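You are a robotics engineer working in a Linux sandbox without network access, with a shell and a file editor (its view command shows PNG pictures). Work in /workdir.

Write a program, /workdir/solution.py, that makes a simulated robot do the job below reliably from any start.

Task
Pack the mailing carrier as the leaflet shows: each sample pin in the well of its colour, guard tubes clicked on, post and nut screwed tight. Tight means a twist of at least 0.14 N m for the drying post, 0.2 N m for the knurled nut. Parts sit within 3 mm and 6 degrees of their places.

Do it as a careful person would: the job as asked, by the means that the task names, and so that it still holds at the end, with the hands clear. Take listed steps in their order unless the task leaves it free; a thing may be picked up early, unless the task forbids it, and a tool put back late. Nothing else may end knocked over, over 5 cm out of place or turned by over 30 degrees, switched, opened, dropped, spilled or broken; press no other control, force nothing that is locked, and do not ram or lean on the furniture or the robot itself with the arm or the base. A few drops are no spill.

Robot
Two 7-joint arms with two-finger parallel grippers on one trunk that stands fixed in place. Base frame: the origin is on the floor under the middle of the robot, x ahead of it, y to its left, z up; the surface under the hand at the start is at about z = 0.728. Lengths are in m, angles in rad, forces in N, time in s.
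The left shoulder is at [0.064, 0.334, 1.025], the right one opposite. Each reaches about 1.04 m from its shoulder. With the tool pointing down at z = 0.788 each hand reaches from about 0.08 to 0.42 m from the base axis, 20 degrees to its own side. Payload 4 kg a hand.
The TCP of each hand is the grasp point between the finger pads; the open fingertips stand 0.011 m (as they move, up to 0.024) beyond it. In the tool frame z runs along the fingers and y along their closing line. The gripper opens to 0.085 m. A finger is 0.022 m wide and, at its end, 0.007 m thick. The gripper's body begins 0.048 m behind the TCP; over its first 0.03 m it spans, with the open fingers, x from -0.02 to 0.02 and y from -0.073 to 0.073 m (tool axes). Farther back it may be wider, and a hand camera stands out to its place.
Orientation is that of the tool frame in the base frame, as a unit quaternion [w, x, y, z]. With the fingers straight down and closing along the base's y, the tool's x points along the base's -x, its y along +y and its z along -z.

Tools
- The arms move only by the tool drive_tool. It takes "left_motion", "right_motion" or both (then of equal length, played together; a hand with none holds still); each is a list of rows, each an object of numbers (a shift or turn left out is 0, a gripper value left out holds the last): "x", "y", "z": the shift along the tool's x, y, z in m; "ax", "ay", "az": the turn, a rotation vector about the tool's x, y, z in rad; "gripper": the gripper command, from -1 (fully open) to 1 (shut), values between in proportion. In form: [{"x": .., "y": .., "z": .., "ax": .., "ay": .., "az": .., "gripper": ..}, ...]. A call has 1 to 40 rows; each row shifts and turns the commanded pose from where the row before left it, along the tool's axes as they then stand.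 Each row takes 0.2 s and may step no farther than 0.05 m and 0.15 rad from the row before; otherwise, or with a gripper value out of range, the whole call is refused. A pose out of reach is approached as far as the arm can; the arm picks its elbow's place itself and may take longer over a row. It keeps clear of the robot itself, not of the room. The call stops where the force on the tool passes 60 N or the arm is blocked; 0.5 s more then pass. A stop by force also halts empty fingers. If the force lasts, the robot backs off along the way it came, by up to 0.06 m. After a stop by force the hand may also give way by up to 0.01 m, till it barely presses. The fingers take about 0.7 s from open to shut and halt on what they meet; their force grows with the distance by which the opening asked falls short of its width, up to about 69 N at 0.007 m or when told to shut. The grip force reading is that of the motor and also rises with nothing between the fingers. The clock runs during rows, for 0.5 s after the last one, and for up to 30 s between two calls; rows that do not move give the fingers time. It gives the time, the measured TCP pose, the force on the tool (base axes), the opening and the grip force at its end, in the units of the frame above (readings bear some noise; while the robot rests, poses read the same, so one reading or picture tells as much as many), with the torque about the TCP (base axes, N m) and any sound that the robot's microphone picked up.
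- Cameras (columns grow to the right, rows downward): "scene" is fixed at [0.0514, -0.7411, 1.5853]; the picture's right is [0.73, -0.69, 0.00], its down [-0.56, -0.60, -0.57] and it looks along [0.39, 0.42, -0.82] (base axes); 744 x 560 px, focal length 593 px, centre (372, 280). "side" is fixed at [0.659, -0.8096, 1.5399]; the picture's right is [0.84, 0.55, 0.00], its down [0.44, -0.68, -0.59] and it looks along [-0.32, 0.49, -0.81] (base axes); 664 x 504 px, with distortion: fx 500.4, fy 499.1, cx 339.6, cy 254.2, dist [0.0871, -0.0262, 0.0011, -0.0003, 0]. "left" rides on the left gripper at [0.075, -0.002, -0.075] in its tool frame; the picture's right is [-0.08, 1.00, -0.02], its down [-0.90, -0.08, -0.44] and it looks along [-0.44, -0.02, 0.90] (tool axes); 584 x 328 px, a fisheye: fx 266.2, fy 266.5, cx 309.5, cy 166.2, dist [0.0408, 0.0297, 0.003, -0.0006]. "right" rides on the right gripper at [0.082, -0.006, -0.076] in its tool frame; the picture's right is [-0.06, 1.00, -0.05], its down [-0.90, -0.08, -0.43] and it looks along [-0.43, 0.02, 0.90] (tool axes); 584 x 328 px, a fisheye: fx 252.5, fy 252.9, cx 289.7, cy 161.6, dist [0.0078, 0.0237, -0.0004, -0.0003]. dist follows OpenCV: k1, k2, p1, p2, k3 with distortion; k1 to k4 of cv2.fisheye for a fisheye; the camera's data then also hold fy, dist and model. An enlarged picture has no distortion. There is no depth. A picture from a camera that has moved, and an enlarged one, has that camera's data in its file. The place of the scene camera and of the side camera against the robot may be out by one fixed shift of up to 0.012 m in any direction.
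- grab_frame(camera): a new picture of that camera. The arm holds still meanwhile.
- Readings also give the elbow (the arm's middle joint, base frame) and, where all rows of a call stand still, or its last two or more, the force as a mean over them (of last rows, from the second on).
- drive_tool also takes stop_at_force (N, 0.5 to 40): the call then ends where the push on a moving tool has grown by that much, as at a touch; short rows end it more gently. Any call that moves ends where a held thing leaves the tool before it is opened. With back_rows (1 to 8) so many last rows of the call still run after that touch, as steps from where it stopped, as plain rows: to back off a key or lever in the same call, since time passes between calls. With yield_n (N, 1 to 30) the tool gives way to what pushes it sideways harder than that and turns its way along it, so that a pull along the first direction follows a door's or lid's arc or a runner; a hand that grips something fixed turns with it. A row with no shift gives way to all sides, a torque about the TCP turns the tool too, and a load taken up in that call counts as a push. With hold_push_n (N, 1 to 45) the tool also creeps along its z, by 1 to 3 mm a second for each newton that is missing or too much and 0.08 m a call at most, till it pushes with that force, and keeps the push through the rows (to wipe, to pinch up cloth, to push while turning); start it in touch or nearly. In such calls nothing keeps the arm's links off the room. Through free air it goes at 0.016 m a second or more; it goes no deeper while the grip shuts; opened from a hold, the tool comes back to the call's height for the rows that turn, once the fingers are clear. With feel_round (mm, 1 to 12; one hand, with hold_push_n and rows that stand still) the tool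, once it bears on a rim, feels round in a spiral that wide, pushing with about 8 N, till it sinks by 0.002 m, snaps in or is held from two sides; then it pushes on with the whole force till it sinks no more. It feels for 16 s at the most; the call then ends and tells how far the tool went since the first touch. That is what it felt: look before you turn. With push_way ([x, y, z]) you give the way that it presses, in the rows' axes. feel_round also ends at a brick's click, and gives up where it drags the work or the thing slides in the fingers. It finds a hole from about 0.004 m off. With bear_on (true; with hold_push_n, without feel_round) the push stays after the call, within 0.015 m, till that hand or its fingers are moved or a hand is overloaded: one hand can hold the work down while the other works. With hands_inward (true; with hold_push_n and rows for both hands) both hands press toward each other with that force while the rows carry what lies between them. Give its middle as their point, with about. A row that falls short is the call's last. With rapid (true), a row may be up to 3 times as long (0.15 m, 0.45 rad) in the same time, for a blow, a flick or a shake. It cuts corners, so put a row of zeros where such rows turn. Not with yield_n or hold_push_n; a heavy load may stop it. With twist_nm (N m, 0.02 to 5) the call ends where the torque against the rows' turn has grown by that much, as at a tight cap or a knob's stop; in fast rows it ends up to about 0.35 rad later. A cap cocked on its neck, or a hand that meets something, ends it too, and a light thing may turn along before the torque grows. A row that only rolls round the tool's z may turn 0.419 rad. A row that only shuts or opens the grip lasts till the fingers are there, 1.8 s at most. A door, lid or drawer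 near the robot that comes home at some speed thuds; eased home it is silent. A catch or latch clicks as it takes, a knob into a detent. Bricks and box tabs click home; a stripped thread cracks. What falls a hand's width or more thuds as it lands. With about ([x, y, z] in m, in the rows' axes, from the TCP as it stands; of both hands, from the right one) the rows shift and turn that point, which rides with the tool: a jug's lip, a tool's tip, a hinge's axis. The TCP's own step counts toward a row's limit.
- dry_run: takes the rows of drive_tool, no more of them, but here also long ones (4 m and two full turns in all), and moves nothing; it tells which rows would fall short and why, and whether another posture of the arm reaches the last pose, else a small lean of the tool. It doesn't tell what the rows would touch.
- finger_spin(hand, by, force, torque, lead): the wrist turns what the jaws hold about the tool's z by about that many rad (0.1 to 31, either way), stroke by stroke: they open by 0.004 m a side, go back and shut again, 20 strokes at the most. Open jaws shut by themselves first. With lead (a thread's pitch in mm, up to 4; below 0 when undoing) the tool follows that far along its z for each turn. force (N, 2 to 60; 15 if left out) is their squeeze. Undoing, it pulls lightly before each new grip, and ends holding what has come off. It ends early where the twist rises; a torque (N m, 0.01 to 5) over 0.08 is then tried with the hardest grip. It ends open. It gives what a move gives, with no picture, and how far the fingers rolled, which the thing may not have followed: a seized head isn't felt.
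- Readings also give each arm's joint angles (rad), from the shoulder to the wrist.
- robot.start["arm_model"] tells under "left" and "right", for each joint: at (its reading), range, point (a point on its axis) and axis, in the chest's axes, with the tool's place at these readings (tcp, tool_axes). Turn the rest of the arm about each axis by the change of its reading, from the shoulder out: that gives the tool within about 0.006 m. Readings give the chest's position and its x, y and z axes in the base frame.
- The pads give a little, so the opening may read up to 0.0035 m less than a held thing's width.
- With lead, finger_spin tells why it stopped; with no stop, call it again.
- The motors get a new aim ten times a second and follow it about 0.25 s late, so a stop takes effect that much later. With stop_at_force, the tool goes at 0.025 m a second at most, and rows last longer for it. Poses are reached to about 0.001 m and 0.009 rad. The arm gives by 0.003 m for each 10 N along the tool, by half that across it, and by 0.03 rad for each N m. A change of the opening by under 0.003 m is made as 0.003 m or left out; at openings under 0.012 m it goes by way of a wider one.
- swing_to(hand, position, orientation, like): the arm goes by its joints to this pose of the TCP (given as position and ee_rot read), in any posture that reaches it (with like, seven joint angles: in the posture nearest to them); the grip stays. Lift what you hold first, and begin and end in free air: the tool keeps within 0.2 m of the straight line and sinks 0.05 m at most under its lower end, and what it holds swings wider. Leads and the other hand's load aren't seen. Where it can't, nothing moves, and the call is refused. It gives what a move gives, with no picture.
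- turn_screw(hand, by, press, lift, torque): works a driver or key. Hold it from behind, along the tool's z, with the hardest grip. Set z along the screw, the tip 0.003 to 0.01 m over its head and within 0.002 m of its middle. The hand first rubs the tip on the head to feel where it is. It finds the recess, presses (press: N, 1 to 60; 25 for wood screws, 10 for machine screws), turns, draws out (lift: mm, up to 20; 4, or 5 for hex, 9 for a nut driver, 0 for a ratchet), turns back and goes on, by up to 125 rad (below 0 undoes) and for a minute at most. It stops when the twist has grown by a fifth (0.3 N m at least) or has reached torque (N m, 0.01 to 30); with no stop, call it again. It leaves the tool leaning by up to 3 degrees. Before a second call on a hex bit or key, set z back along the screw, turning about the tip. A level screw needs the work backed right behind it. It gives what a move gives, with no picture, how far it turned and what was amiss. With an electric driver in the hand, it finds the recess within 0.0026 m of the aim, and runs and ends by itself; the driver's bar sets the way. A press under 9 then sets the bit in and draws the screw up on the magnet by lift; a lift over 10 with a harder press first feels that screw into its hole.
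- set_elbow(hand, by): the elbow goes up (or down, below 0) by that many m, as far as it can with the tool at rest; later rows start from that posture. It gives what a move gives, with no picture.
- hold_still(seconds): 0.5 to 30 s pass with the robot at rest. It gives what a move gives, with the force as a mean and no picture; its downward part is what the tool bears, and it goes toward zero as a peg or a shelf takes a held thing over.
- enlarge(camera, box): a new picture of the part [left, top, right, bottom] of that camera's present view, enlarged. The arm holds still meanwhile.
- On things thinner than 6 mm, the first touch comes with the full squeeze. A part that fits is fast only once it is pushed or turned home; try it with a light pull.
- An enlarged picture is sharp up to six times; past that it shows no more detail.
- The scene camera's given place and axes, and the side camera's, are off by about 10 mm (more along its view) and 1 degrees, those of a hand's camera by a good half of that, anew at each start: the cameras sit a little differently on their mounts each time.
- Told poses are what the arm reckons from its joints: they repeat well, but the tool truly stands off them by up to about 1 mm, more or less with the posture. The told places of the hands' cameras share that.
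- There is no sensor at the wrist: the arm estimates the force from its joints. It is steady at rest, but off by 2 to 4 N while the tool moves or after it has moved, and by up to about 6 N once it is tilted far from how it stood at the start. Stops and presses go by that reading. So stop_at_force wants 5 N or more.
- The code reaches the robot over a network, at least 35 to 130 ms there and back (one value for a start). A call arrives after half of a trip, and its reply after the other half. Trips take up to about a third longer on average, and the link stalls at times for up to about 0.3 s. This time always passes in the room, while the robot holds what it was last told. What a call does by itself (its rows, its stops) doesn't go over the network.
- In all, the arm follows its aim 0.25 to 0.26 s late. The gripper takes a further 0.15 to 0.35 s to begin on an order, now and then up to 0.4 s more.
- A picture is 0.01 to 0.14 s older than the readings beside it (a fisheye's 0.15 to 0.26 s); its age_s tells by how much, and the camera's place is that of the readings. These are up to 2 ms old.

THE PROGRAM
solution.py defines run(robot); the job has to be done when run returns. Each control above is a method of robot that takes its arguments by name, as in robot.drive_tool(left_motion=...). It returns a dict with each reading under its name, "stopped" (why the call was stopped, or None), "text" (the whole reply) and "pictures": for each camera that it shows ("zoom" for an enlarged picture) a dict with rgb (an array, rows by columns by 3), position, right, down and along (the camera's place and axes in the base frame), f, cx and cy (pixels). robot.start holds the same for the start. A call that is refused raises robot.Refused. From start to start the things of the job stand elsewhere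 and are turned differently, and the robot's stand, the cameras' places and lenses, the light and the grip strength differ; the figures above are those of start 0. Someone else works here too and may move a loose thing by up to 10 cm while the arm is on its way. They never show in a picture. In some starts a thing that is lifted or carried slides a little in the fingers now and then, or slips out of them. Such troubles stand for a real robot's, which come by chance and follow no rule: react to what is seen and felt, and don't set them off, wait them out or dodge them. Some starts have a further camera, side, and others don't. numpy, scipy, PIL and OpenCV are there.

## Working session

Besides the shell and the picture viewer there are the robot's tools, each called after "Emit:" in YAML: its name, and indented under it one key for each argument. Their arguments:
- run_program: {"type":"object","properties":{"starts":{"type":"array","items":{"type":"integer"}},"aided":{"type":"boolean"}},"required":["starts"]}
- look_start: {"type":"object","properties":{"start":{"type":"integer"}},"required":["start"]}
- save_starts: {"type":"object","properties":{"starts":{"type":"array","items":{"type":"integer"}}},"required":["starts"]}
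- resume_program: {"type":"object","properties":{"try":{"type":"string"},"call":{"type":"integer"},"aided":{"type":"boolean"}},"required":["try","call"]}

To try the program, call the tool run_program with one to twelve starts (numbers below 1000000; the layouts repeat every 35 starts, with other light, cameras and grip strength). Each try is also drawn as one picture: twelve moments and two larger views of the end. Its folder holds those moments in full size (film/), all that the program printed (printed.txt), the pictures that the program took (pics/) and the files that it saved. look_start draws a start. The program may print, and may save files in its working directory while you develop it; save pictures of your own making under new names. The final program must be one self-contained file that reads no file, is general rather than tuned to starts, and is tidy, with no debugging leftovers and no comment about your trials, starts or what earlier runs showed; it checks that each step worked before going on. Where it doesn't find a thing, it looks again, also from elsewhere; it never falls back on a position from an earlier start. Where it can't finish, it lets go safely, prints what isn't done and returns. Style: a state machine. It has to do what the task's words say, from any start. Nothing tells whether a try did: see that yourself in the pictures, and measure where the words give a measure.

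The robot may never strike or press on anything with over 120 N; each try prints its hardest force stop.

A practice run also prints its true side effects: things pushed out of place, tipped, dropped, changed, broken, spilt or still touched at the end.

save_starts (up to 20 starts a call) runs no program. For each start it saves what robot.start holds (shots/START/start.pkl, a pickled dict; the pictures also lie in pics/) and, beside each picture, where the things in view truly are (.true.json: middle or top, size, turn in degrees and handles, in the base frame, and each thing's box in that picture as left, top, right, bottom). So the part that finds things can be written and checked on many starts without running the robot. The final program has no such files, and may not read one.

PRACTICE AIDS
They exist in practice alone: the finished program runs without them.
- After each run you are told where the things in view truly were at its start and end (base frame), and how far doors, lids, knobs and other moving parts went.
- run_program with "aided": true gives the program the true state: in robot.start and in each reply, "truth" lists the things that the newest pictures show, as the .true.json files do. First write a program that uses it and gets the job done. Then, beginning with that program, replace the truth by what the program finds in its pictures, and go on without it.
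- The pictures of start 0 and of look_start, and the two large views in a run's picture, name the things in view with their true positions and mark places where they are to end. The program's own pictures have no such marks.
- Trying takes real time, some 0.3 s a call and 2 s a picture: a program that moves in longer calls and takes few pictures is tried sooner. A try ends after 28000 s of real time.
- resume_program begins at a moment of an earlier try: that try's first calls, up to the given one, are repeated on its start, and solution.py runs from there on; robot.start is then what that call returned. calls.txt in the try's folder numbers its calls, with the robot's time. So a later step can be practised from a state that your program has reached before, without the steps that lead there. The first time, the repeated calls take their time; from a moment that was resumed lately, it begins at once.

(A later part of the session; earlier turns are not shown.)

```bash
cd /workdir && ls && wc -l src/*.py
```

```text
astray.py
build.sh
circ.py
dev.py
edit.py
exp.py
exp_drops.py
falltest.py
hooks.py
lib0.py
log.py
meas.py
mkscenes.py
montage.py
offline.py
pics
plantest.py
refine.py
runs
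scanstat.py
scantest.py
scr.py
shots
showfits.py
showraw.py
solution.py
src
start0
tmp
truth.py
   137 src/10_head.py
   158 src/20_shapes.py
   157 src/30_vision.py
   159 src/40_search.py
    70 src/45_stereo.py
   237 src/50_arm.py
   180 src/60_cell.py
    42 src/70_calib.py
   220 src/75_survey.py
   250 src/80_plan.py
   482 src/90_machine.py
  2092 total
```

```bash
cd /workdir && cat src/80_plan.py
```

```text
# ---------------------------------------------------------------------------------------------
# The steps of the job, and how to take hold of a part for one
# ---------------------------------------------------------------------------------------------

@dataclass(frozen=True)
class Handling:
    """How a kind of part is handled. Lengths are in mm, angles in degrees."""
    width: float         # between the jaws
    lowest_pad: float    # how far over its foot the fingertips stay
    pinch_lying: float   # how far from its foot it is taken when it lies
    squeeze: float       # by how much the opening asked falls short of the width
    tilt_at_seat: float  # how far the fingers may lean when it is fitted
    entry: float         # the height over its seat at which it first meets the carrier
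    entered: float       # the height over its seat down to which it slides without force


HANDLING = {
    "pin": Handling(22.5, 11.5, 15, 4, 21, 10, 1.5),
    "tube": Handling(22.4, 13, 20, 5, 21, 7, 2.5),
    "post": Handling(24.3, 56, 55, 5, 1, 13, 7),
    "cover": Handling(35.6, 79, 85, 7, 41, 60, 2.5),
    "washer": Handling(26, 1.5, 4, 4, 11, 22, 6),
    "nut": Handling(28, 6, 11, 5, 1, 14, 10.3),
}
UNDER_COVER = ("pin", "tube", "post")
THREAD_PITCH = 1.25 * MM
# The hue of each kind, if it has one, and its least and greatest saturation.
COLOURS = {"pin": (None, 0.17, 1), "tube": (None, 0, 1), "post": (None, 0, 1), "cover": (None, 0, 1),
           "washer": (10, 0.35, 1), "nut": (45, 0.3, 1)}
LEAST_TWIST = {"post": 0.14, "nut": 0.2}
TWIST_DOUBT = 0.22  # by how many N m a single reading of the twist may be off
STANDING_UP_TILT = 70
DETOUR = 10.0  # the cost of setting a part down on its way
MAKESHIFT = 25.0  # the cost of a shallow or skew grip, for a part that lies hemmed in


@dataclass(eq=False)
class Step:
    """A part of that kind goes onto the carrier, with its foot at seat."""
    kind: str
    seat: np.ndarray
    well: int | None = None

    @property
    def sort(self):
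        return self.kind, self.well


def leaflet_steps(scale):
    wells = WELL_CIRCLE * heading(around(6))
    seats = ([("pin", well + UP * WELL_FLOOR, number) for number, well in enumerate(wells)]
             + [("tube", well + UP * 40.7, None) for well in wells]
             + [(kind, UP * height, None) for kind, height in
                (("post", WELL_FLOOR), ("cover", 14.7), ("washer", 107.7), ("nut", 116.05))])
    return [Step(kind, seat * scale * MM, well) for kind, seat, well in seats]


@dataclass
class Grip:
    """A way to take a part: the tool's pose, the part's width between the jaws and their opening."""
    tool: Pose
    width: float
    opening: float = 0.0
    arm: Arm | None = None
    cost: float = 0.0

    def tilt_on(self, part):
        """By how many degrees the fingers lean from the part's axis."""
        return angle_between(self.tool.axis, -part.pose.axis) / DEG


@dataclass
class Plan:
    """Take part with grip and bring the tool to goal: at the seat of step or, with none, on the table."""
    part: Part
    grip: Grip
    goal: Pose
    footing: np.ndarray
    step: Step | None = None
    cost: float = 0.0


def cheapest(choices):
    return min((choice for choice in choices if choice and choice.cost < np.inf),
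               key=lambda choice: choice.cost, default=None)


class Planner:
    """Chooses arm, grip and goal. A part may have to be laid more handily, or stood up, on its way."""

    def __init__(self, cell, scale):
        self.cell, self.mm = cell, scale * MM
        self.free_places = []

    def note_place(self, footing):
        """Where a part stood on the bare table, another can be set down later."""
        if abs(footing[2] - self.cell.table) < 3 * MM and not near_any(footing, self.free_places, 0.02):
            self.free_places.append(footing)

    def grips(self, part):
        """All ways to take the part, as lists of those that hold it alike."""
        rule, axis = HANDLING[part.kind], part.pose.axis
        width = rule.width * self.mm

        def grip(R, point, bite, width, cost=0.0):
            return Grip(Pose(point + R[:, 2] * (bite - fingertip(width)), R), width, cost=cost)

        if not part.pose.lying:
            up, lowest = axis * np.sign(axis[2]), rule.lowest_pad * self.mm - part.shape.height / 2
            for tilt in np.radians([0, 10, -10, 20, -20, 30, 40] if part.pose.upright else [-25, -31, -37]):
                height = (lowest if part.pose.upright else -7 * MM) + MM * (4 * np.cos(tilt) + 11 * abs(np.sin(tilt)))
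                yield [grip(turn_onto(UP, up) @ tool_turn(azimuth, tilt), part.middle + up * height, 4 * MM, width)
                       for azimuth in around(24)]
            return
        pinch = part.pose.outward(UP * rule.pinch_lying * self.mm)
        ways = [(0, tilt, 0, pinch, width) for tilt in (0, 15, -22, -29, 30, -35, 45, 55)]
        ways += [(0, tilt, roll, pinch, width) for tilt in (0, 20, 32, -30) for roll in (-17, 17, -24, 24)]
        if part.kind == "tube":
            ways += [(90, tilt, 0, part.middle, part.shape.height) for tilt in (0, -15, 15, 30, 45)]
        for (*angles, point, span), half_turn in itertools.product(ways, (0, np.pi)):
            aside, tilt, roll = np.radians(angles)
            R = turn(axis * roll) @ tool_turn(azimuth_of(axis) + aside + half_turn, tilt)
            corner = 11 * MM * abs(R[2, 0]) + (span / 2 + 9 * MM) * abs(R[2, 1])
            room = point[2] - part.footing[2] - 1.2 * MM
            yield [grip(R, point, min((corner - room) / R[2, 2], 6 * MM), span)]
        for aside, bite in itertools.product(np.radians([0, -13, 13, -26, 26, -40, 40]), (4 * MM, 0.5 * MM, -1.5 * MM)):
            yield [grip(tool_turn(azimuth_of(axis) + aside + half_turn, 0.0), pinch + axis * along, bite,
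                        width * (1 + 0.25 * abs(aside)), MAKESHIFT + 8 * abs(aside) - bite / MM)
                   for half_turn in (0, np.pi) for along in (0, -5 * MM, 5 * MM)]

    def pose_cost(self, arm, tool, opening, obstacles, lift):
        """How awkward and how tight it is to bring the tool down by lift to that pose."""
        strain = arm.chain.strain(tool, tool.shifted(UP * lift))
        if strain == np.inf:
            return strain
        boxes = arm.boxes(opening)
        gaps, heights = self.cell.gaps(tool, boxes, obstacles)
        for height in np.arange(0.025, lift + 0.02, 0.03) if gaps.min() > 0 else ():
            gaps = np.minimum(gaps, self.cell.gaps(tool.shifted(UP * height), boxes, obstacles)[0])
        fingers, rest = gaps[:4].min() / MM, min(gaps[4:].min(), heights[4:].min()) / MM
        if fingers < 0.4 or rest < 3:
            return np.inf
        return strain + 3 / fingers + 8 / rest + 0.03 * abs(arm.chain.posture(tool)[6])

    def usable_grips(self, part, arms, most_tilt):
        """The best grip of each arm for each way to hold the part that leans no more from its axis."""
        obstacles = self.cell.obstacles(part)
        for grips, arm in itertools.product(self.grips(part), arms):
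            if grips[0].tilt_on(part) < most_tilt:
                effort = (grips[0].cost + 2 * angle_between(grips[0].tool.axis, -UP) + 18 * grips[0].tool.R[2, 1] ** 2
                          + length(arm.tool.p - self.cell.carrier.middle))
                for slack, extra in ((12 * MM, 0.0), (6 * MM, 1.5)):
                    best = cheapest(replace(grip, arm=arm, opening=grip.width + slack, cost=effort + extra
                                            + self.pose_cost(arm, grip.tool, grip.width + slack, obstacles, HOVER))
                                    for grip in grips)
                    if best:
                        yield best
                        break

    def deliver(self, part, grip, targets, step=None):
        """The best plan to bring the part in that grip to one of the targets: (pose, cost) pairs."""
        obstacles, held = self.cell.obstacles(part), part.pose.inverse() @ grip.tool
        lift = self.clear_height(step) if step else HOVER

        def plan_for(pose, cost):
            goal = pose @ held
            if pose.lying:
                lean = np.arctan2(np.cross(UP, goal.axis) @ pose.axis, -goal.axis[2])
                goal = goal.turned(turn(pose.axis * lean), pose.p)
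            return Plan(part, grip, goal, part.shape.footing(pose), step,
                        grip.cost + cost + self.pose_cost(grip.arm, goal, grip.opening, obstacles, lift))

        return cheapest(itertools.starmap(plan_for, targets))

    def transfer(self, part, grips, targets, step=None):
        best = None
        for grip in sorted(grips, key=lambda grip: grip.cost):
            if targets and (best is None or grip.cost + min(cost for _, cost in targets) + 0.6 < best.cost):
                best = cheapest([best, self.deliver(part, grip, targets, step)])
        return best

    def clear_height(self, step):
        """How high over its seat a part is clear of all that is on the carrier."""
        return self.cell.carrier.shape.height - step.seat[2] + 0.012

    def rest_places(self, part):
        """The best few of the places where parts have stood that are free now."""
        others = cKDTree(flat(self.cell.obstacles(part)))
        rooms = [others.query(flat(place))[0] - part.shape.radius for place in self.free_places]
        ranked = sorted(zip(rooms, self.free_places), key=lambda pair: length(
            pair[1] - self.cell.carrier.pose.p + [0.12, 0, 0]) - 4 * min(pair[0], 0.04))
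        return [place for room, place in ranked if room > 0.008][:5]

    @staticmethod
    def upright_at(part, foot, cost):
        upright = turn_onto(part.pose.axis, UP) @ part.pose.R
        return [(Pose(foot, turn(UP * yaw) @ upright), cost) for yaw in around(18)]

    def seat_targets(self, part, step):
        return self.upright_at(part, self.cell.carrier.pose.outward(step.seat), 0.0)

    def standing_targets(self, part):
        """Upright poses on free places from which one arm can take the part straight to the carrier."""
        def serves(arm, *points):
            return arm.chain.strain(*(Pose(p + UP * 0.14, tool_turn(azimuth_of(p - arm.chain.shoulder), 0.0))
                                      for p in points)) < np.inf

        return [target for rank, place in enumerate(self.rest_places(part))
                if any(serves(arm, place, self.cell.carrier.pose.p) for arm in self.cell.arms)
                and not (part.pose.upright and length(place - part.pose.p) < 0.03)
                for target in self.upright_at(part, place, DETOUR + 0.25 * rank)]

    def lying_targets(self, part):
        """Lying poses on free places from which the part can be stood up."""
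        start, standing, targets, known = part.pose, self.standing_targets(part), [], {}

        def stand_up_cost(grip):
            hold = grip.arm, *np.round(part.pose.axis @ grip.tool.R, 2)
            if hold not in known:
                plan = self.deliver(part, grip, standing)
                known[hold] = plan.cost - grip.cost if plan else np.inf
            return grip.cost + known[hold]

        for place, axis in itertools.product(self.rest_places(part), heading(around(10))):
            part.pose = part.shape.resting(turn_onto(UP, axis), place)
            costs = map(stand_up_cost, self.usable_grips(part, self.cell.arms, STANDING_UP_TILT))
            targets.append((part.pose, DETOUR + min(costs, default=np.inf)))
        part.pose = start
        return [target for target in targets if target[1] < np.inf]

    def put_away(self, part, held):
        """How to set the part down on a free place as it is held."""
        return self.deliver(part, held, [(part.shape.resting(turn(UP * yaw) @ part.pose.R, place), 0.25 * rank)
                                         for rank, place in enumerate(self.rest_places(part)) for yaw in around(12)])

    def plan(self, part, step, arms, held=None):
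        """How to bring the part nearer to its step's seat, with one of the arms or in the grip held."""
        def grips(most_tilt):
            if held:
                return [held] if held.tilt_on(part) < most_tilt + 4 else []
            return self.usable_grips(part, arms, most_tilt)

        direct = step and self.transfer(part, grips(HANDLING[part.kind].tilt_at_seat),
                                        self.seat_targets(part, step), step)
        upright = direct or self.transfer(part, grips(STANDING_UP_TILT), self.standing_targets(part))
        if upright or (part.pose.upright and not held):
            return upright
        return self.transfer(part, grips(180), self.lying_targets(part))
```

```bash
cd /workdir && cat src/90_machine.py
```

```text
# ---------------------------------------------------------------------------------------------
# The state machine
# ---------------------------------------------------------------------------------------------

class Packer:
    """Each state is a method that does its piece, checks it and returns the next state.

    find_base > calibrate > choose (> search, inspect) > approach > take > carry > align > insert
    (> click, screw) > check > choose ... > finish. A part that has to be turned over on its way goes
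    from carry to set_down and is chosen again. Any Setback leads to recover.
    """

    PATIENCE = 14

    def __init__(self, robot):
        self.cell = Cell(robot)
        self.steps = leaflet_steps(1.0)
        self.survey = self.planner = self.plan = self.way_back = self.agenda = self.uncovered = None
        self.inspected, self.undone = [], []
        self.attempts = self.not_found = 0

    def run(self):
        state = self.find_base
        while state:
            try:
                state = state() if self.attempts < self.PATIENCE else self.give_up()
            except Setback as setback:
                print(f"{state.__name__}: {setback}")
                self.attempts += 1
                state = self.recover
        print("not done: " + ", ".join(step.kind for step in self.undone) if self.undone
              else "the carrier is packed")

    @property
    def arm(self):
        return self.plan.grip.arm

    # Getting to know the table

    def find_base(self):
        cell = self.cell
        between = flat(np.mean([arm.chain.shoulder for arm in cell.arms], axis=0)) + [0.52, 0, cell.table]
        for offset in ((0, 0, 0), (0, -0.24, 0), (0, 0.24, 0), (-0.2, 0.12, 0), (-0.2, -0.12, 0), (0.12, 0, 0)):
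            arm = cell.look_down(between + offset, 0.45)
            picture = arm and arm.look(between + offset, 0.23)
            pose = picture and spot_carrier(picture, SHAPES["base"], between + offset, 0.18,
                                            np.arange(-0.05, 0.06, 0.01))
            if pose:
                cell.carrier = Part("base", SHAPES["base"], pose)
                cell.clutter = cell.unknown_ground()
                return self.calibrate
        raise Setback("the carrier base was not found")

    def calibrate(self):
        cell = self.cell
        shape, guess, middle = cell.carrier.shape, cell.carrier.pose, cell.carrier.middle
        sightings, hues = {arm: [] for arm in cell.arms}, {arm: [] for arm in cell.arms}
        for arm in sorted(cell.arms, key=lambda arm: length(arm.tool.p - middle)):
            poses = cell.viewpoints(arm, middle, (-25, -5, 15, 35), (0.23, 0.3, 0.4), (-0.3, 0.3))
            for pose in telling_views(arm, middle, poses, 7):
                cell.travel(arm, pose)
                picture = arm.look(middle, 0.085)
                found = picture and spot_carrier(picture, shape, guess.p, 0.04, np.arange(-0.03, 0.035, 0.01))
                if found:
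                    sixths = np.round(azimuth_of((found.R.T @ guess.R)[:, 0]) / (60 * DEG))
                    found = found.rolled(sixths * 60 * DEG)
                    sightings[arm].append((camera_pose(picture.data), picture.camera.inverse() @ found))
                    hues[arm].append(well_hues(picture, shape, found))
            if len(sightings[arm]) < 4:
                raise Setback("the base could not be measured from enough sides")
        corrections, pose, scale = solve_mounts(list(sightings.values()), guess)
        for arm, correction in zip(cell.arms, corrections):
            arm.correction = correction
        shapes = {kind: shape.scaled(scale) for kind, shape in SHAPES.items()}
        cell.carrier, cell.table = Part("base", shapes["base"], pose), pose.p[2]
        self.steps, self.uncovered = leaflet_steps(scale), shapes["base"]
        self.planner = Planner(cell, scale)
        self.survey = Survey(cell, shapes, {arm: middle_hue(seen) for arm, seen in hues.items()}, self.steps)
        return self.find_leaflet

    def find_leaflet(self):
        behind = self.cell.carrier.pose.p + [0.1, 0, 0]
        arm = self.cell.look_down(behind, 0.55)
        if arm:
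            self.survey.map_from(arm, behind, 0.33)
        return self.choose

    def find_carrier(self):
        """Finds the carrier again when it has been moved; the colours of its wells tell its turn."""
        carrier = self.cell.carrier
        arm = self.cell.look_down(carrier.pose.p, 0.36 + 0.02 * self.attempts, self.arm)
        picture = arm and arm.look(carrier.middle, 0.17)
        pose = picture and spot_carrier(picture, self.uncovered, carrier.pose.p, 0.13, [0.0], 6, 0.42)
        if not pose:
            raise Setback("the carrier was not found again")
        level = Pose(flat(pose.p) + UP * self.cell.table, turn(UP * azimuth_of(pose.R[:, 0])))
        carrier.support, carrier.pose = 1.0, min(map(level.rolled, around(6)), key=lambda pose: np.nansum(
            hue_gap(well_hues(picture, self.survey.shapes["base"], pose), self.survey.hues[arm])))
        return self.choose

    def search(self):
        if self.agenda is None:
            self.agenda = self.survey.agenda()
        if self.agenda:
            self.agenda.pop(0)()
        else:
            self.not_found = self.survey.missing()
            self.attempts += 3
        return self.choose

    def inspect(self):
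        """Looks again at the ground where the hand is about to go."""
        places = [self.plan.part.middle] if self.plan.step else [self.plan.goal.p, self.plan.part.middle]
        for place in places:
            if not near_any(place, self.inspected, 0.03):
                self.survey.inspect(place, self.arm)
                self.inspected.append(place)
                return self.choose
        return self.approach

    # Fetching a part

    def due(self, part):
        """The step that the part can serve now; of several, the one farthest from the robot."""
        def vacant(step):
            seated = replace(part, pose=Pose(self.seat(step), np.eye(3)))
            return not any(other.support and other is not part and other.overlaps(seated) for other in self.cell.parts)

        steps = [step for step in self.steps if step.kind == self.steps[0].kind and step.sort == part.sort]
        return max(filter(vacant, steps), key=lambda step: self.seat(step)[0], default=None)

    def seat(self, step):
        return self.cell.carrier.pose.outward(step.seat)

    def precedence(self, part):
        return (self.survey.doubts(part), not self.cell.aboard(part), not part.pose.upright,
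                not near_any(part.middle, self.inspected, 0.03), length(part.middle - self.cell.carrier.middle))

    def choose(self):
        if not self.steps:
            return self.finish
        if self.survey.missing() > self.not_found:
            return self.search
        cell, plans = self.cell, []
        self.agenda, self.not_found = None, self.survey.missing()
        parts = [part for part in cell.parts if part.support and self.due(part)]
        for part in sorted(parts, key=self.precedence):
            plans.append(self.planner.plan(part, self.due(part), cell.arms))
            if plans[-1] and (cell.aboard(part) or plans[-1].cost < (0.5 if part.pose.upright else 1.6) * DETOUR):
                break
        if not any(plans):
            self.survey.fallen.add(self.steps[0].kind)
            self.not_found = 0
            for part in parts:
                self.survey.inspect(part.middle, None)
            raise Setback(f"there is no {self.steps[0].kind} that can be taken")
        self.plan = cheapest(plans)
        return self.inspect

    def approach(self):
        arm, kind, grip = self.arm, self.plan.part.kind, self.plan.grip
        self.cell.travel(arm, grip.tool.shifted(UP * HOVER), grip.opening)
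        part = self.survey.confirm(arm, self.plan.part)
        if not part or not self.due(part):
            raise Setback(f"the {kind} is not where it was")
        plan = self.planner.plan(part, self.due(part), [arm])
        if not plan:
            raise Setback(f"the {kind} cannot be taken as planned")
        self.plan = plan
        return self.take

    def take(self):
        arm, part, grip = self.arm, self.plan.part, self.plan.grip
        self.cell.travel(arm, grip.tool.shifted(UP * HOVER), grip.opening)
        arm.move(grip.tool.shifted(UP * 0.03), step=0.015)
        picture = arm.look(part.middle, part.shape.reach + 0.008)
        fit = fit_resting(picture, part.shape, part.pose, screens=[self.cell.carrier])
        shift = fit.pose.outward(part.shape.middle) - part.middle
        if fit.support < 0.5 or length(shift) > 4 * MM:
            raise Setback(f"the {part.kind} has shifted")
        part.pose, goal = fit.pose, grip.tool.shifted(shift)
        arm.move(goal.shifted(UP * 0.025), goal, step=0.005, stop_at_force=7)
        if length(arm.tool.p - goal.p) > 3 * MM:
            raise Setback("the fingers met something")
        arm.sounds, self.way_back = "", Plan(part, grip, goal, part.footing)
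        self.close_fingers()
        self.planner.note_place(part.footing)
        return self.fasten if self.on_seat() else self.carry

    def close_fingers(self):
        arm, part = self.arm, self.plan.part
        arm.load, arm.in_hand = part, arm.tool.inverse() @ part.pose
        arm.grip(self.plan.grip.width - HANDLING[part.kind].squeeze * MM)
        if arm.squeeze < 4 or (arm.squeeze < 15 and part.kind != "washer"):
            arm.grip(arm.opening - (HANDLING[part.kind].squeeze + 2) * MM)
        if not self.holding():
            raise Setback(f"the {part.kind} is not between the fingers")

    def holding(self):
        return self.arm.squeeze > 3 and abs(self.arm.opening - self.plan.grip.width) < 0.4 * self.plan.grip.width

    def measure_load(self):
        """Sees how the part sits in the fingers; it may have slid or swung between them, and rubber squashes."""
        arm, part = self.arm, self.arm.load
        part.pose = arm.tool @ arm.in_hand
        picture = arm.look(part.middle, part.shape.reach + 0.008)
        if not picture or not self.holding():
            raise Setback(f"the {part.kind} has left the fingers")
        squashes = [0.0] + [1.01 - arm.opening / self.plan.grip.width] * (part.kind == "washer")
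        fit = max((fit_held(picture, part.shape, arm.in_hand, squash) for squash in squashes),
                  key=lambda fit: fit.support)
        if fit.support < 0.45:
            part.support = 0.0
            raise Setback(f"the {part.kind} does not show in the fingers")
        arm.in_hand, part.pose = picture.tool.inverse() @ fit.pose, fit.pose

    def measure_carrier(self):
        """Measures the base and what stands on it. They show through the cover, too."""
        arm, carrier, shape = self.arm, self.cell.carrier, self.uncovered
        picture = arm.look(carrier.pose.outward(shape.middle), shape.reach)
        screens = [arm.load] if arm.load and arm.load.kind != "cover" else []
        guesses = (carrier.pose.rolled(-angle * DEG) for angle in sorted(range(-28, 29, 4), key=abs))
        fit = best_fit(picture, shape, guesses, [5 * MM, 5 * MM, 2 * MM, 1e-5, 1e-5, 0.1],
                       carrier.support - 0.06, screens=screens)
        if fit.support < (0.4 if self.plan.part.kind in UNDER_COVER else 0.25):
            carrier.support = 0.0
            raise Setback("the carrier is not where it was")
        carrier.pose, carrier.support = fit.pose, fit.support

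    def carry(self):
        """Brings the part toward its seat; if it or the carrier has been lost from sight, to a free place."""
        arm, part = self.arm, self.plan.part
        arm.rise(0.04, step=0.012)
        step = part.support and self.cell.carrier.support and self.due(part)
        if step:
            self.measure_load()
        part.pose, held = arm.tool @ arm.in_hand, replace(self.plan.grip, tool=arm.tool)
        self.plan = ((step and self.planner.plan(part, step, [arm], held))
                     or self.planner.put_away(part, held) or self.way_back)
        step = self.plan.step
        self.cell.travel(arm, self.plan.goal.shifted(UP * (self.planner.clear_height(step) if step else 0.03)))
        return self.align if step else self.set_down

    def tool_for(self, foot):
        """The tool pose at which the held part stands upright on foot."""
        held = self.arm.tool @ self.arm.in_hand
        return self.arm.tool.turned(turn_onto(held.axis, UP), held.p).shifted(foot - held.p)

    def let_go(self, then=()):
        arm = self.arm
        arm.ease_off()
        if arm.load:
            arm.load.pose, arm.load = arm.tool @ arm.in_hand, None
        arm.drive([arm.grip_row(self.plan.grip.opening), *then])

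    def set_down(self):
        arm, part, footing = self.arm, self.plan.part, self.plan.footing
        if part.support:
            self.measure_load()
        part.pose = arm.tool @ arm.in_hand
        goal = self.tool_for(footing) if part.pose.upright else arm.tool.shifted(UP * (footing - part.footing))
        if arm.move(goal.shifted(UP * 0.012), step=0.005, stop_at_force=8):
            arm.move(goal.shifted(-UP * 0.5 * MM), step=0.002, stop_at_force=6)
        self.let_go()
        arm.rise(0.05, step=0.012)
        self.attempts += 1
        return self.choose

    # Fitting a part

    def align(self):
        arm, entry = self.arm, HANDLING[self.plan.part.kind].entry * self.planner.mm
        for height in (entry + 0.008, entry + 0.002):
            self.measure_load()
            self.measure_carrier()
            goal = self.tool_for(self.seat(self.plan.step))
            arm.move(goal.shifted(UP * max((arm.aim.p - goal.p)[2], height)), goal.shifted(UP * height), step=0.008)
        return self.insert

    def height(self):
        """How far the part is over its seat."""
        return (self.plan.part.pose.p - self.seat(self.plan.step))[2]

    def on_seat(self):
        """Whether the part is as far onto its seat as it goes without being pressed or turned."""
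        part, step = self.plan.part, self.plan.step
        return (step and near_any(part.pose.p, [self.seat(step)], 3 * MM)
                and self.height() < HANDLING[part.kind].entered * self.planner.mm)

    def insert(self):
        """Lowers the part onto its seat. Where it catches on a rim, it is wiggled or felt in."""
        arm, part = self.arm, self.plan.part
        for coax in (self.wiggle, self.wiggle, arm.feel_in):
            part.pose, goal = arm.tool @ arm.in_hand, self.tool_for(self.seat(self.plan.step))
            arm.move(goal.shifted(UP * self.height()), goal.shifted(-UP * 1.5 * MM),
                     step=0.004 if part.kind == "cover" else 0.002, stop_at_force=8)
            part.pose = arm.tool @ arm.in_hand
            if not self.on_seat():
                coax()
                arm.ease_off()
            self.measure_load()
            self.measure_carrier()
            DEBUG('inserted', part.kind, (part.pose.p - self.seat(self.plan.step)) / MM)
            if self.on_seat():
                return self.fasten
        raise Setback(f"the {part.kind} does not go onto its seat")

    def wiggle(self):
        arm, foot = self.arm, self.plan.part.pose.p
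        arm.press(8, arm.rows_through([arm.aim.turned(turn(UP * angle), foot) for angle in (0.11, -0.11, 0)], 0.01, 0.06))

    def fasten(self):
        return {"tube": self.click, "post": self.screw, "nut": self.screw}.get(self.plan.part.kind, self.check)

    def press_home(self):
        """Presses harder and harder, until the snap is heard or the fingers slide. Tells if it was heard."""
        arm, level = self.arm, self.arm.tool.p[2]
        for push in (14, 22, 30, 38, 45):
            if "snap" in arm.sounds or arm.tool.p[2] < level - 5 * MM:
                break
            if push == 22:
                arm.grip(0.0)
            arm.press(push)
        return "snap" in arm.sounds

    def click(self):
        return self.check if self.press_home() else self.press_cap

    def press_cap(self):
        """Presses on the tube's cap with the tips of the shut fingers."""
        arm = self.arm
        cap = self.seat(self.plan.step) + UP * self.plan.part.shape.height
        self.let_go()
        arm.rise(0.04, step=0.012)
        arm.grip(0.0)
        lowest = arm.tool.outward(np.array([-11 * MM * np.clip(6 * arm.tool.R[2, 0], -1, 1), 0, fingertip(0.0)]))
        goal = arm.tool.shifted(cap - lowest)
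        arm.move(goal.shifted(UP * 0.008), goal.shifted(-UP * 2 * MM), step=0.002, stop_at_force=7)
        self.press_home()
        arm.ease_off()
        arm.rise(0.01)
        return self.check

    def free_roll(self, way):
        """How far the hand can roll about its axis that way round, 1 being the way that tightens."""
        arm, obstacles = self.arm, self.cell.obstacles(self.plan.part)
        boxes = arm.boxes(self.plan.grip.opening)[4:]
        limit = max(1.8 - way * arm.chain.signs[6] * arm.joints[6], 0.0)
        return next((angle for angle in np.arange(0, limit, 0.1) if self.cell.gaps(
            arm.aim.rolled(way * (angle + 0.1)), boxes, obstacles)[0].min() < 3 * MM), limit)

    def measure_fitted(self, heights):
        """Measures the part where it is on the carrier, starting from those heights over its seat."""
        part = self.plan.part
        self.measure_carrier()
        guesses = [Pose(self.seat(self.plan.step) + UP * height, np.eye(3)) for height in heights]
        picture = self.arm.look(guesses[0].outward(part.shape.middle), part.shape.reach + 0.008)
        fit = best_fit(picture, part.shape, guesses, [0.5 * MM, 0.5 * MM, 4 * MM, 0.03, 0.03, 0.01], 0.75,
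                       screens=[self.cell.carrier])
        if fit.support < 0.45:
            raise Setback(f"the {part.kind} does not show on its seat")
        part.pose = fit.pose
        DEBUG('fitted', part.kind, (fit.pose.p - self.seat(self.plan.step)) / MM, angle_between(fit.pose.axis, UP) / DEG, fit.support, 'carrier', self.cell.carrier.pose.p / MM, azimuth_of(self.cell.carrier.pose.R[:, 0]) / DEG, self.cell.carrier.support)

    def wind_back(self):
        self.let_go(then=self.arm.roll_rows(-self.free_roll(-1), 0.3))

    def take_again(self):
        """Lets go of the part on its thread, winds the wrist back and takes it anew, right on its axis."""
        arm, height, rule = self.arm, self.height(), HANDLING[self.plan.part.kind]
        self.wind_back()
        self.measure_fitted(height + np.array([0, -2, 2]) * MM)
        over = self.height() + rule.lowest_pad * self.planner.mm + fingertip(self.plan.grip.width)
        arm.move(Pose(self.seat(self.plan.step) + UP * over, tool_turn(azimuth_of(arm.tool.R[:, 0]), 0.0)), step=0.004)
        self.close_fingers()

    def screw(self):
        """Runs the part down its thread, stroke by stroke, until it is about to bear."""
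        arm, carrier, in_vain, lowest = self.arm, self.cell.carrier, 0.0, self.height()
        while self.height() > 0.7 * MM:
            before = carrier.pose.R[:, 0]
            angle = min(self.free_roll(1), (self.height() - 0.4 * MM) / THREAD_PITCH * 2 * np.pi)
            arm.drive([{"z": 1.2 * MM}, *arm.roll_rows(angle, 0.3)])
            self.take_again()
            if angle_between(before, carrier.pose.R[:, 0]) > 5 * DEG and self.height() < 2 * MM:
                break
            in_vain += max(angle, 0.5)
            if self.height() < lowest - 0.4 * MM:
                in_vain, lowest = 0.0, self.height()
            if in_vain > 4 * np.pi:
                raise Setback(f"the {self.plan.part.kind} does not run down its thread")
        return self.tighten

    def idle_twist(self):
        """What the twist reads, on average, while the open hand rolls the way that tightens."""
        arm, readings = self.arm, []
        self.wind_back()
        for angle in [self.free_roll(1) / 16] * 12:
            arm.drive(arm.roll_rows(angle, 0.06) + [{}] * 2)
            readings.append(arm.moment[2])
        DEBUG('idle', np.array(readings), np.mean(readings))
        self.take_again()
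        return np.mean(readings)

    def tighten(self):
        """Twists on in small steps, with the carrier pressed to the table so that it does not turn along."""
        arm, carrier, least = self.arm, self.cell.carrier, LEAST_TWIST[self.plan.part.kind]
        idle, push, twists = self.idle_twist(), 14, []
        for _ in range(45):
            slid = (self.seat(self.plan.step) - (arm.tool @ arm.in_hand).p)[2]
            if self.free_roll(1) < 0.25 or slid > 3.5 * MM:
                self.take_again()
            if not arm.pressing:
                arm.grip(0.0)
            before = carrier.pose.R[:, 0]
            arm.press(push, arm.roll_rows(0.25, 0.06))
            twists.insert(0, arm.moment[2] - idle)
            self.measure_carrier()
            DEBUG('twist', twists[0], 'dragged', angle_between(before, carrier.pose.R[:, 0]) / DEG, 'slid', slid / MM, 'push', push)
            counts = np.arange(len(twists)) + 1
            if (np.cumsum(twists) / counts - TWIST_DOUBT / np.sqrt(counts)).max() > 1.2 * least:
                return self.check
            if angle_between(before, carrier.pose.R[:, 0]) > 3 * DEG:
                push = min(push + 9, 41)
        if np.mean(twists[:20]) < least:
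            raise Setback(f"the {self.plan.part.kind} does not get tight")
        return self.check

    def check(self):
        step, part, carrier = self.plan.step, self.plan.part, self.cell.carrier
        self.let_go()
        self.arm.rise(0.05, step=0.012)
        self.measure_fitted([0, 3 * MM])
        if length(part.pose.p - self.seat(step)) > 2.2 * MM or angle_between(part.pose.axis, UP) > 4 * DEG:
            raise Setback(f"the {part.kind} is not home on its seat")
        carrier.shape = carrier.shape.joined(part.shape, step.seat)
        if part.kind in UNDER_COVER:
            self.uncovered = carrier.shape
        self.cell.parts.remove(part)
        self.steps.remove(step)
        self.attempts, self.inspected = 0, []
        return self.choose

    # Setbacks and the end

    def recover(self):
        """Finds out whether the part is still held, and gets the hand into free air."""
        self.inspected = []
        if self.plan is None:
            return self.choose if self.survey or not self.steps else self.find_base
        arm, part = self.arm, self.plan.part
        arm.ease_off()
        if arm.load and self.on_seat():
            self.let_go()
        elif arm.load and not self.holding():
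            self.let_go()
            part.pose, part.support = part.shape.resting(part.pose.R, flat(part.middle) + UP * self.cell.table), 0.0
        if arm.tool.p[2] < self.cell.table + 0.19:
            arm.rise(0.04, step=0.012)
        if arm.load:
            return self.carry
        return self.choose if self.cell.carrier.support or not self.steps else self.find_carrier

    def give_up(self):
        """Drops the steps that are left, so that a held part is put away; failing that, lowers it where it is."""
        self.attempts = self.PATIENCE - 4
        if self.steps:
            self.undone, self.steps[:] = list(self.steps), []
            return self.recover
        if self.plan and self.arm.load:
            self.arm.move(self.arm.aim.shifted(-UP * 0.3), step=0.005, stop_at_force=7)
            self.let_go()
            self.arm.rise(0.1, step=0.012)
        return None

    def finish(self):
        for arm in self.cell.arms:
            self.cell.park(arm)


def run(robot):
    Packer(robot).run()
```

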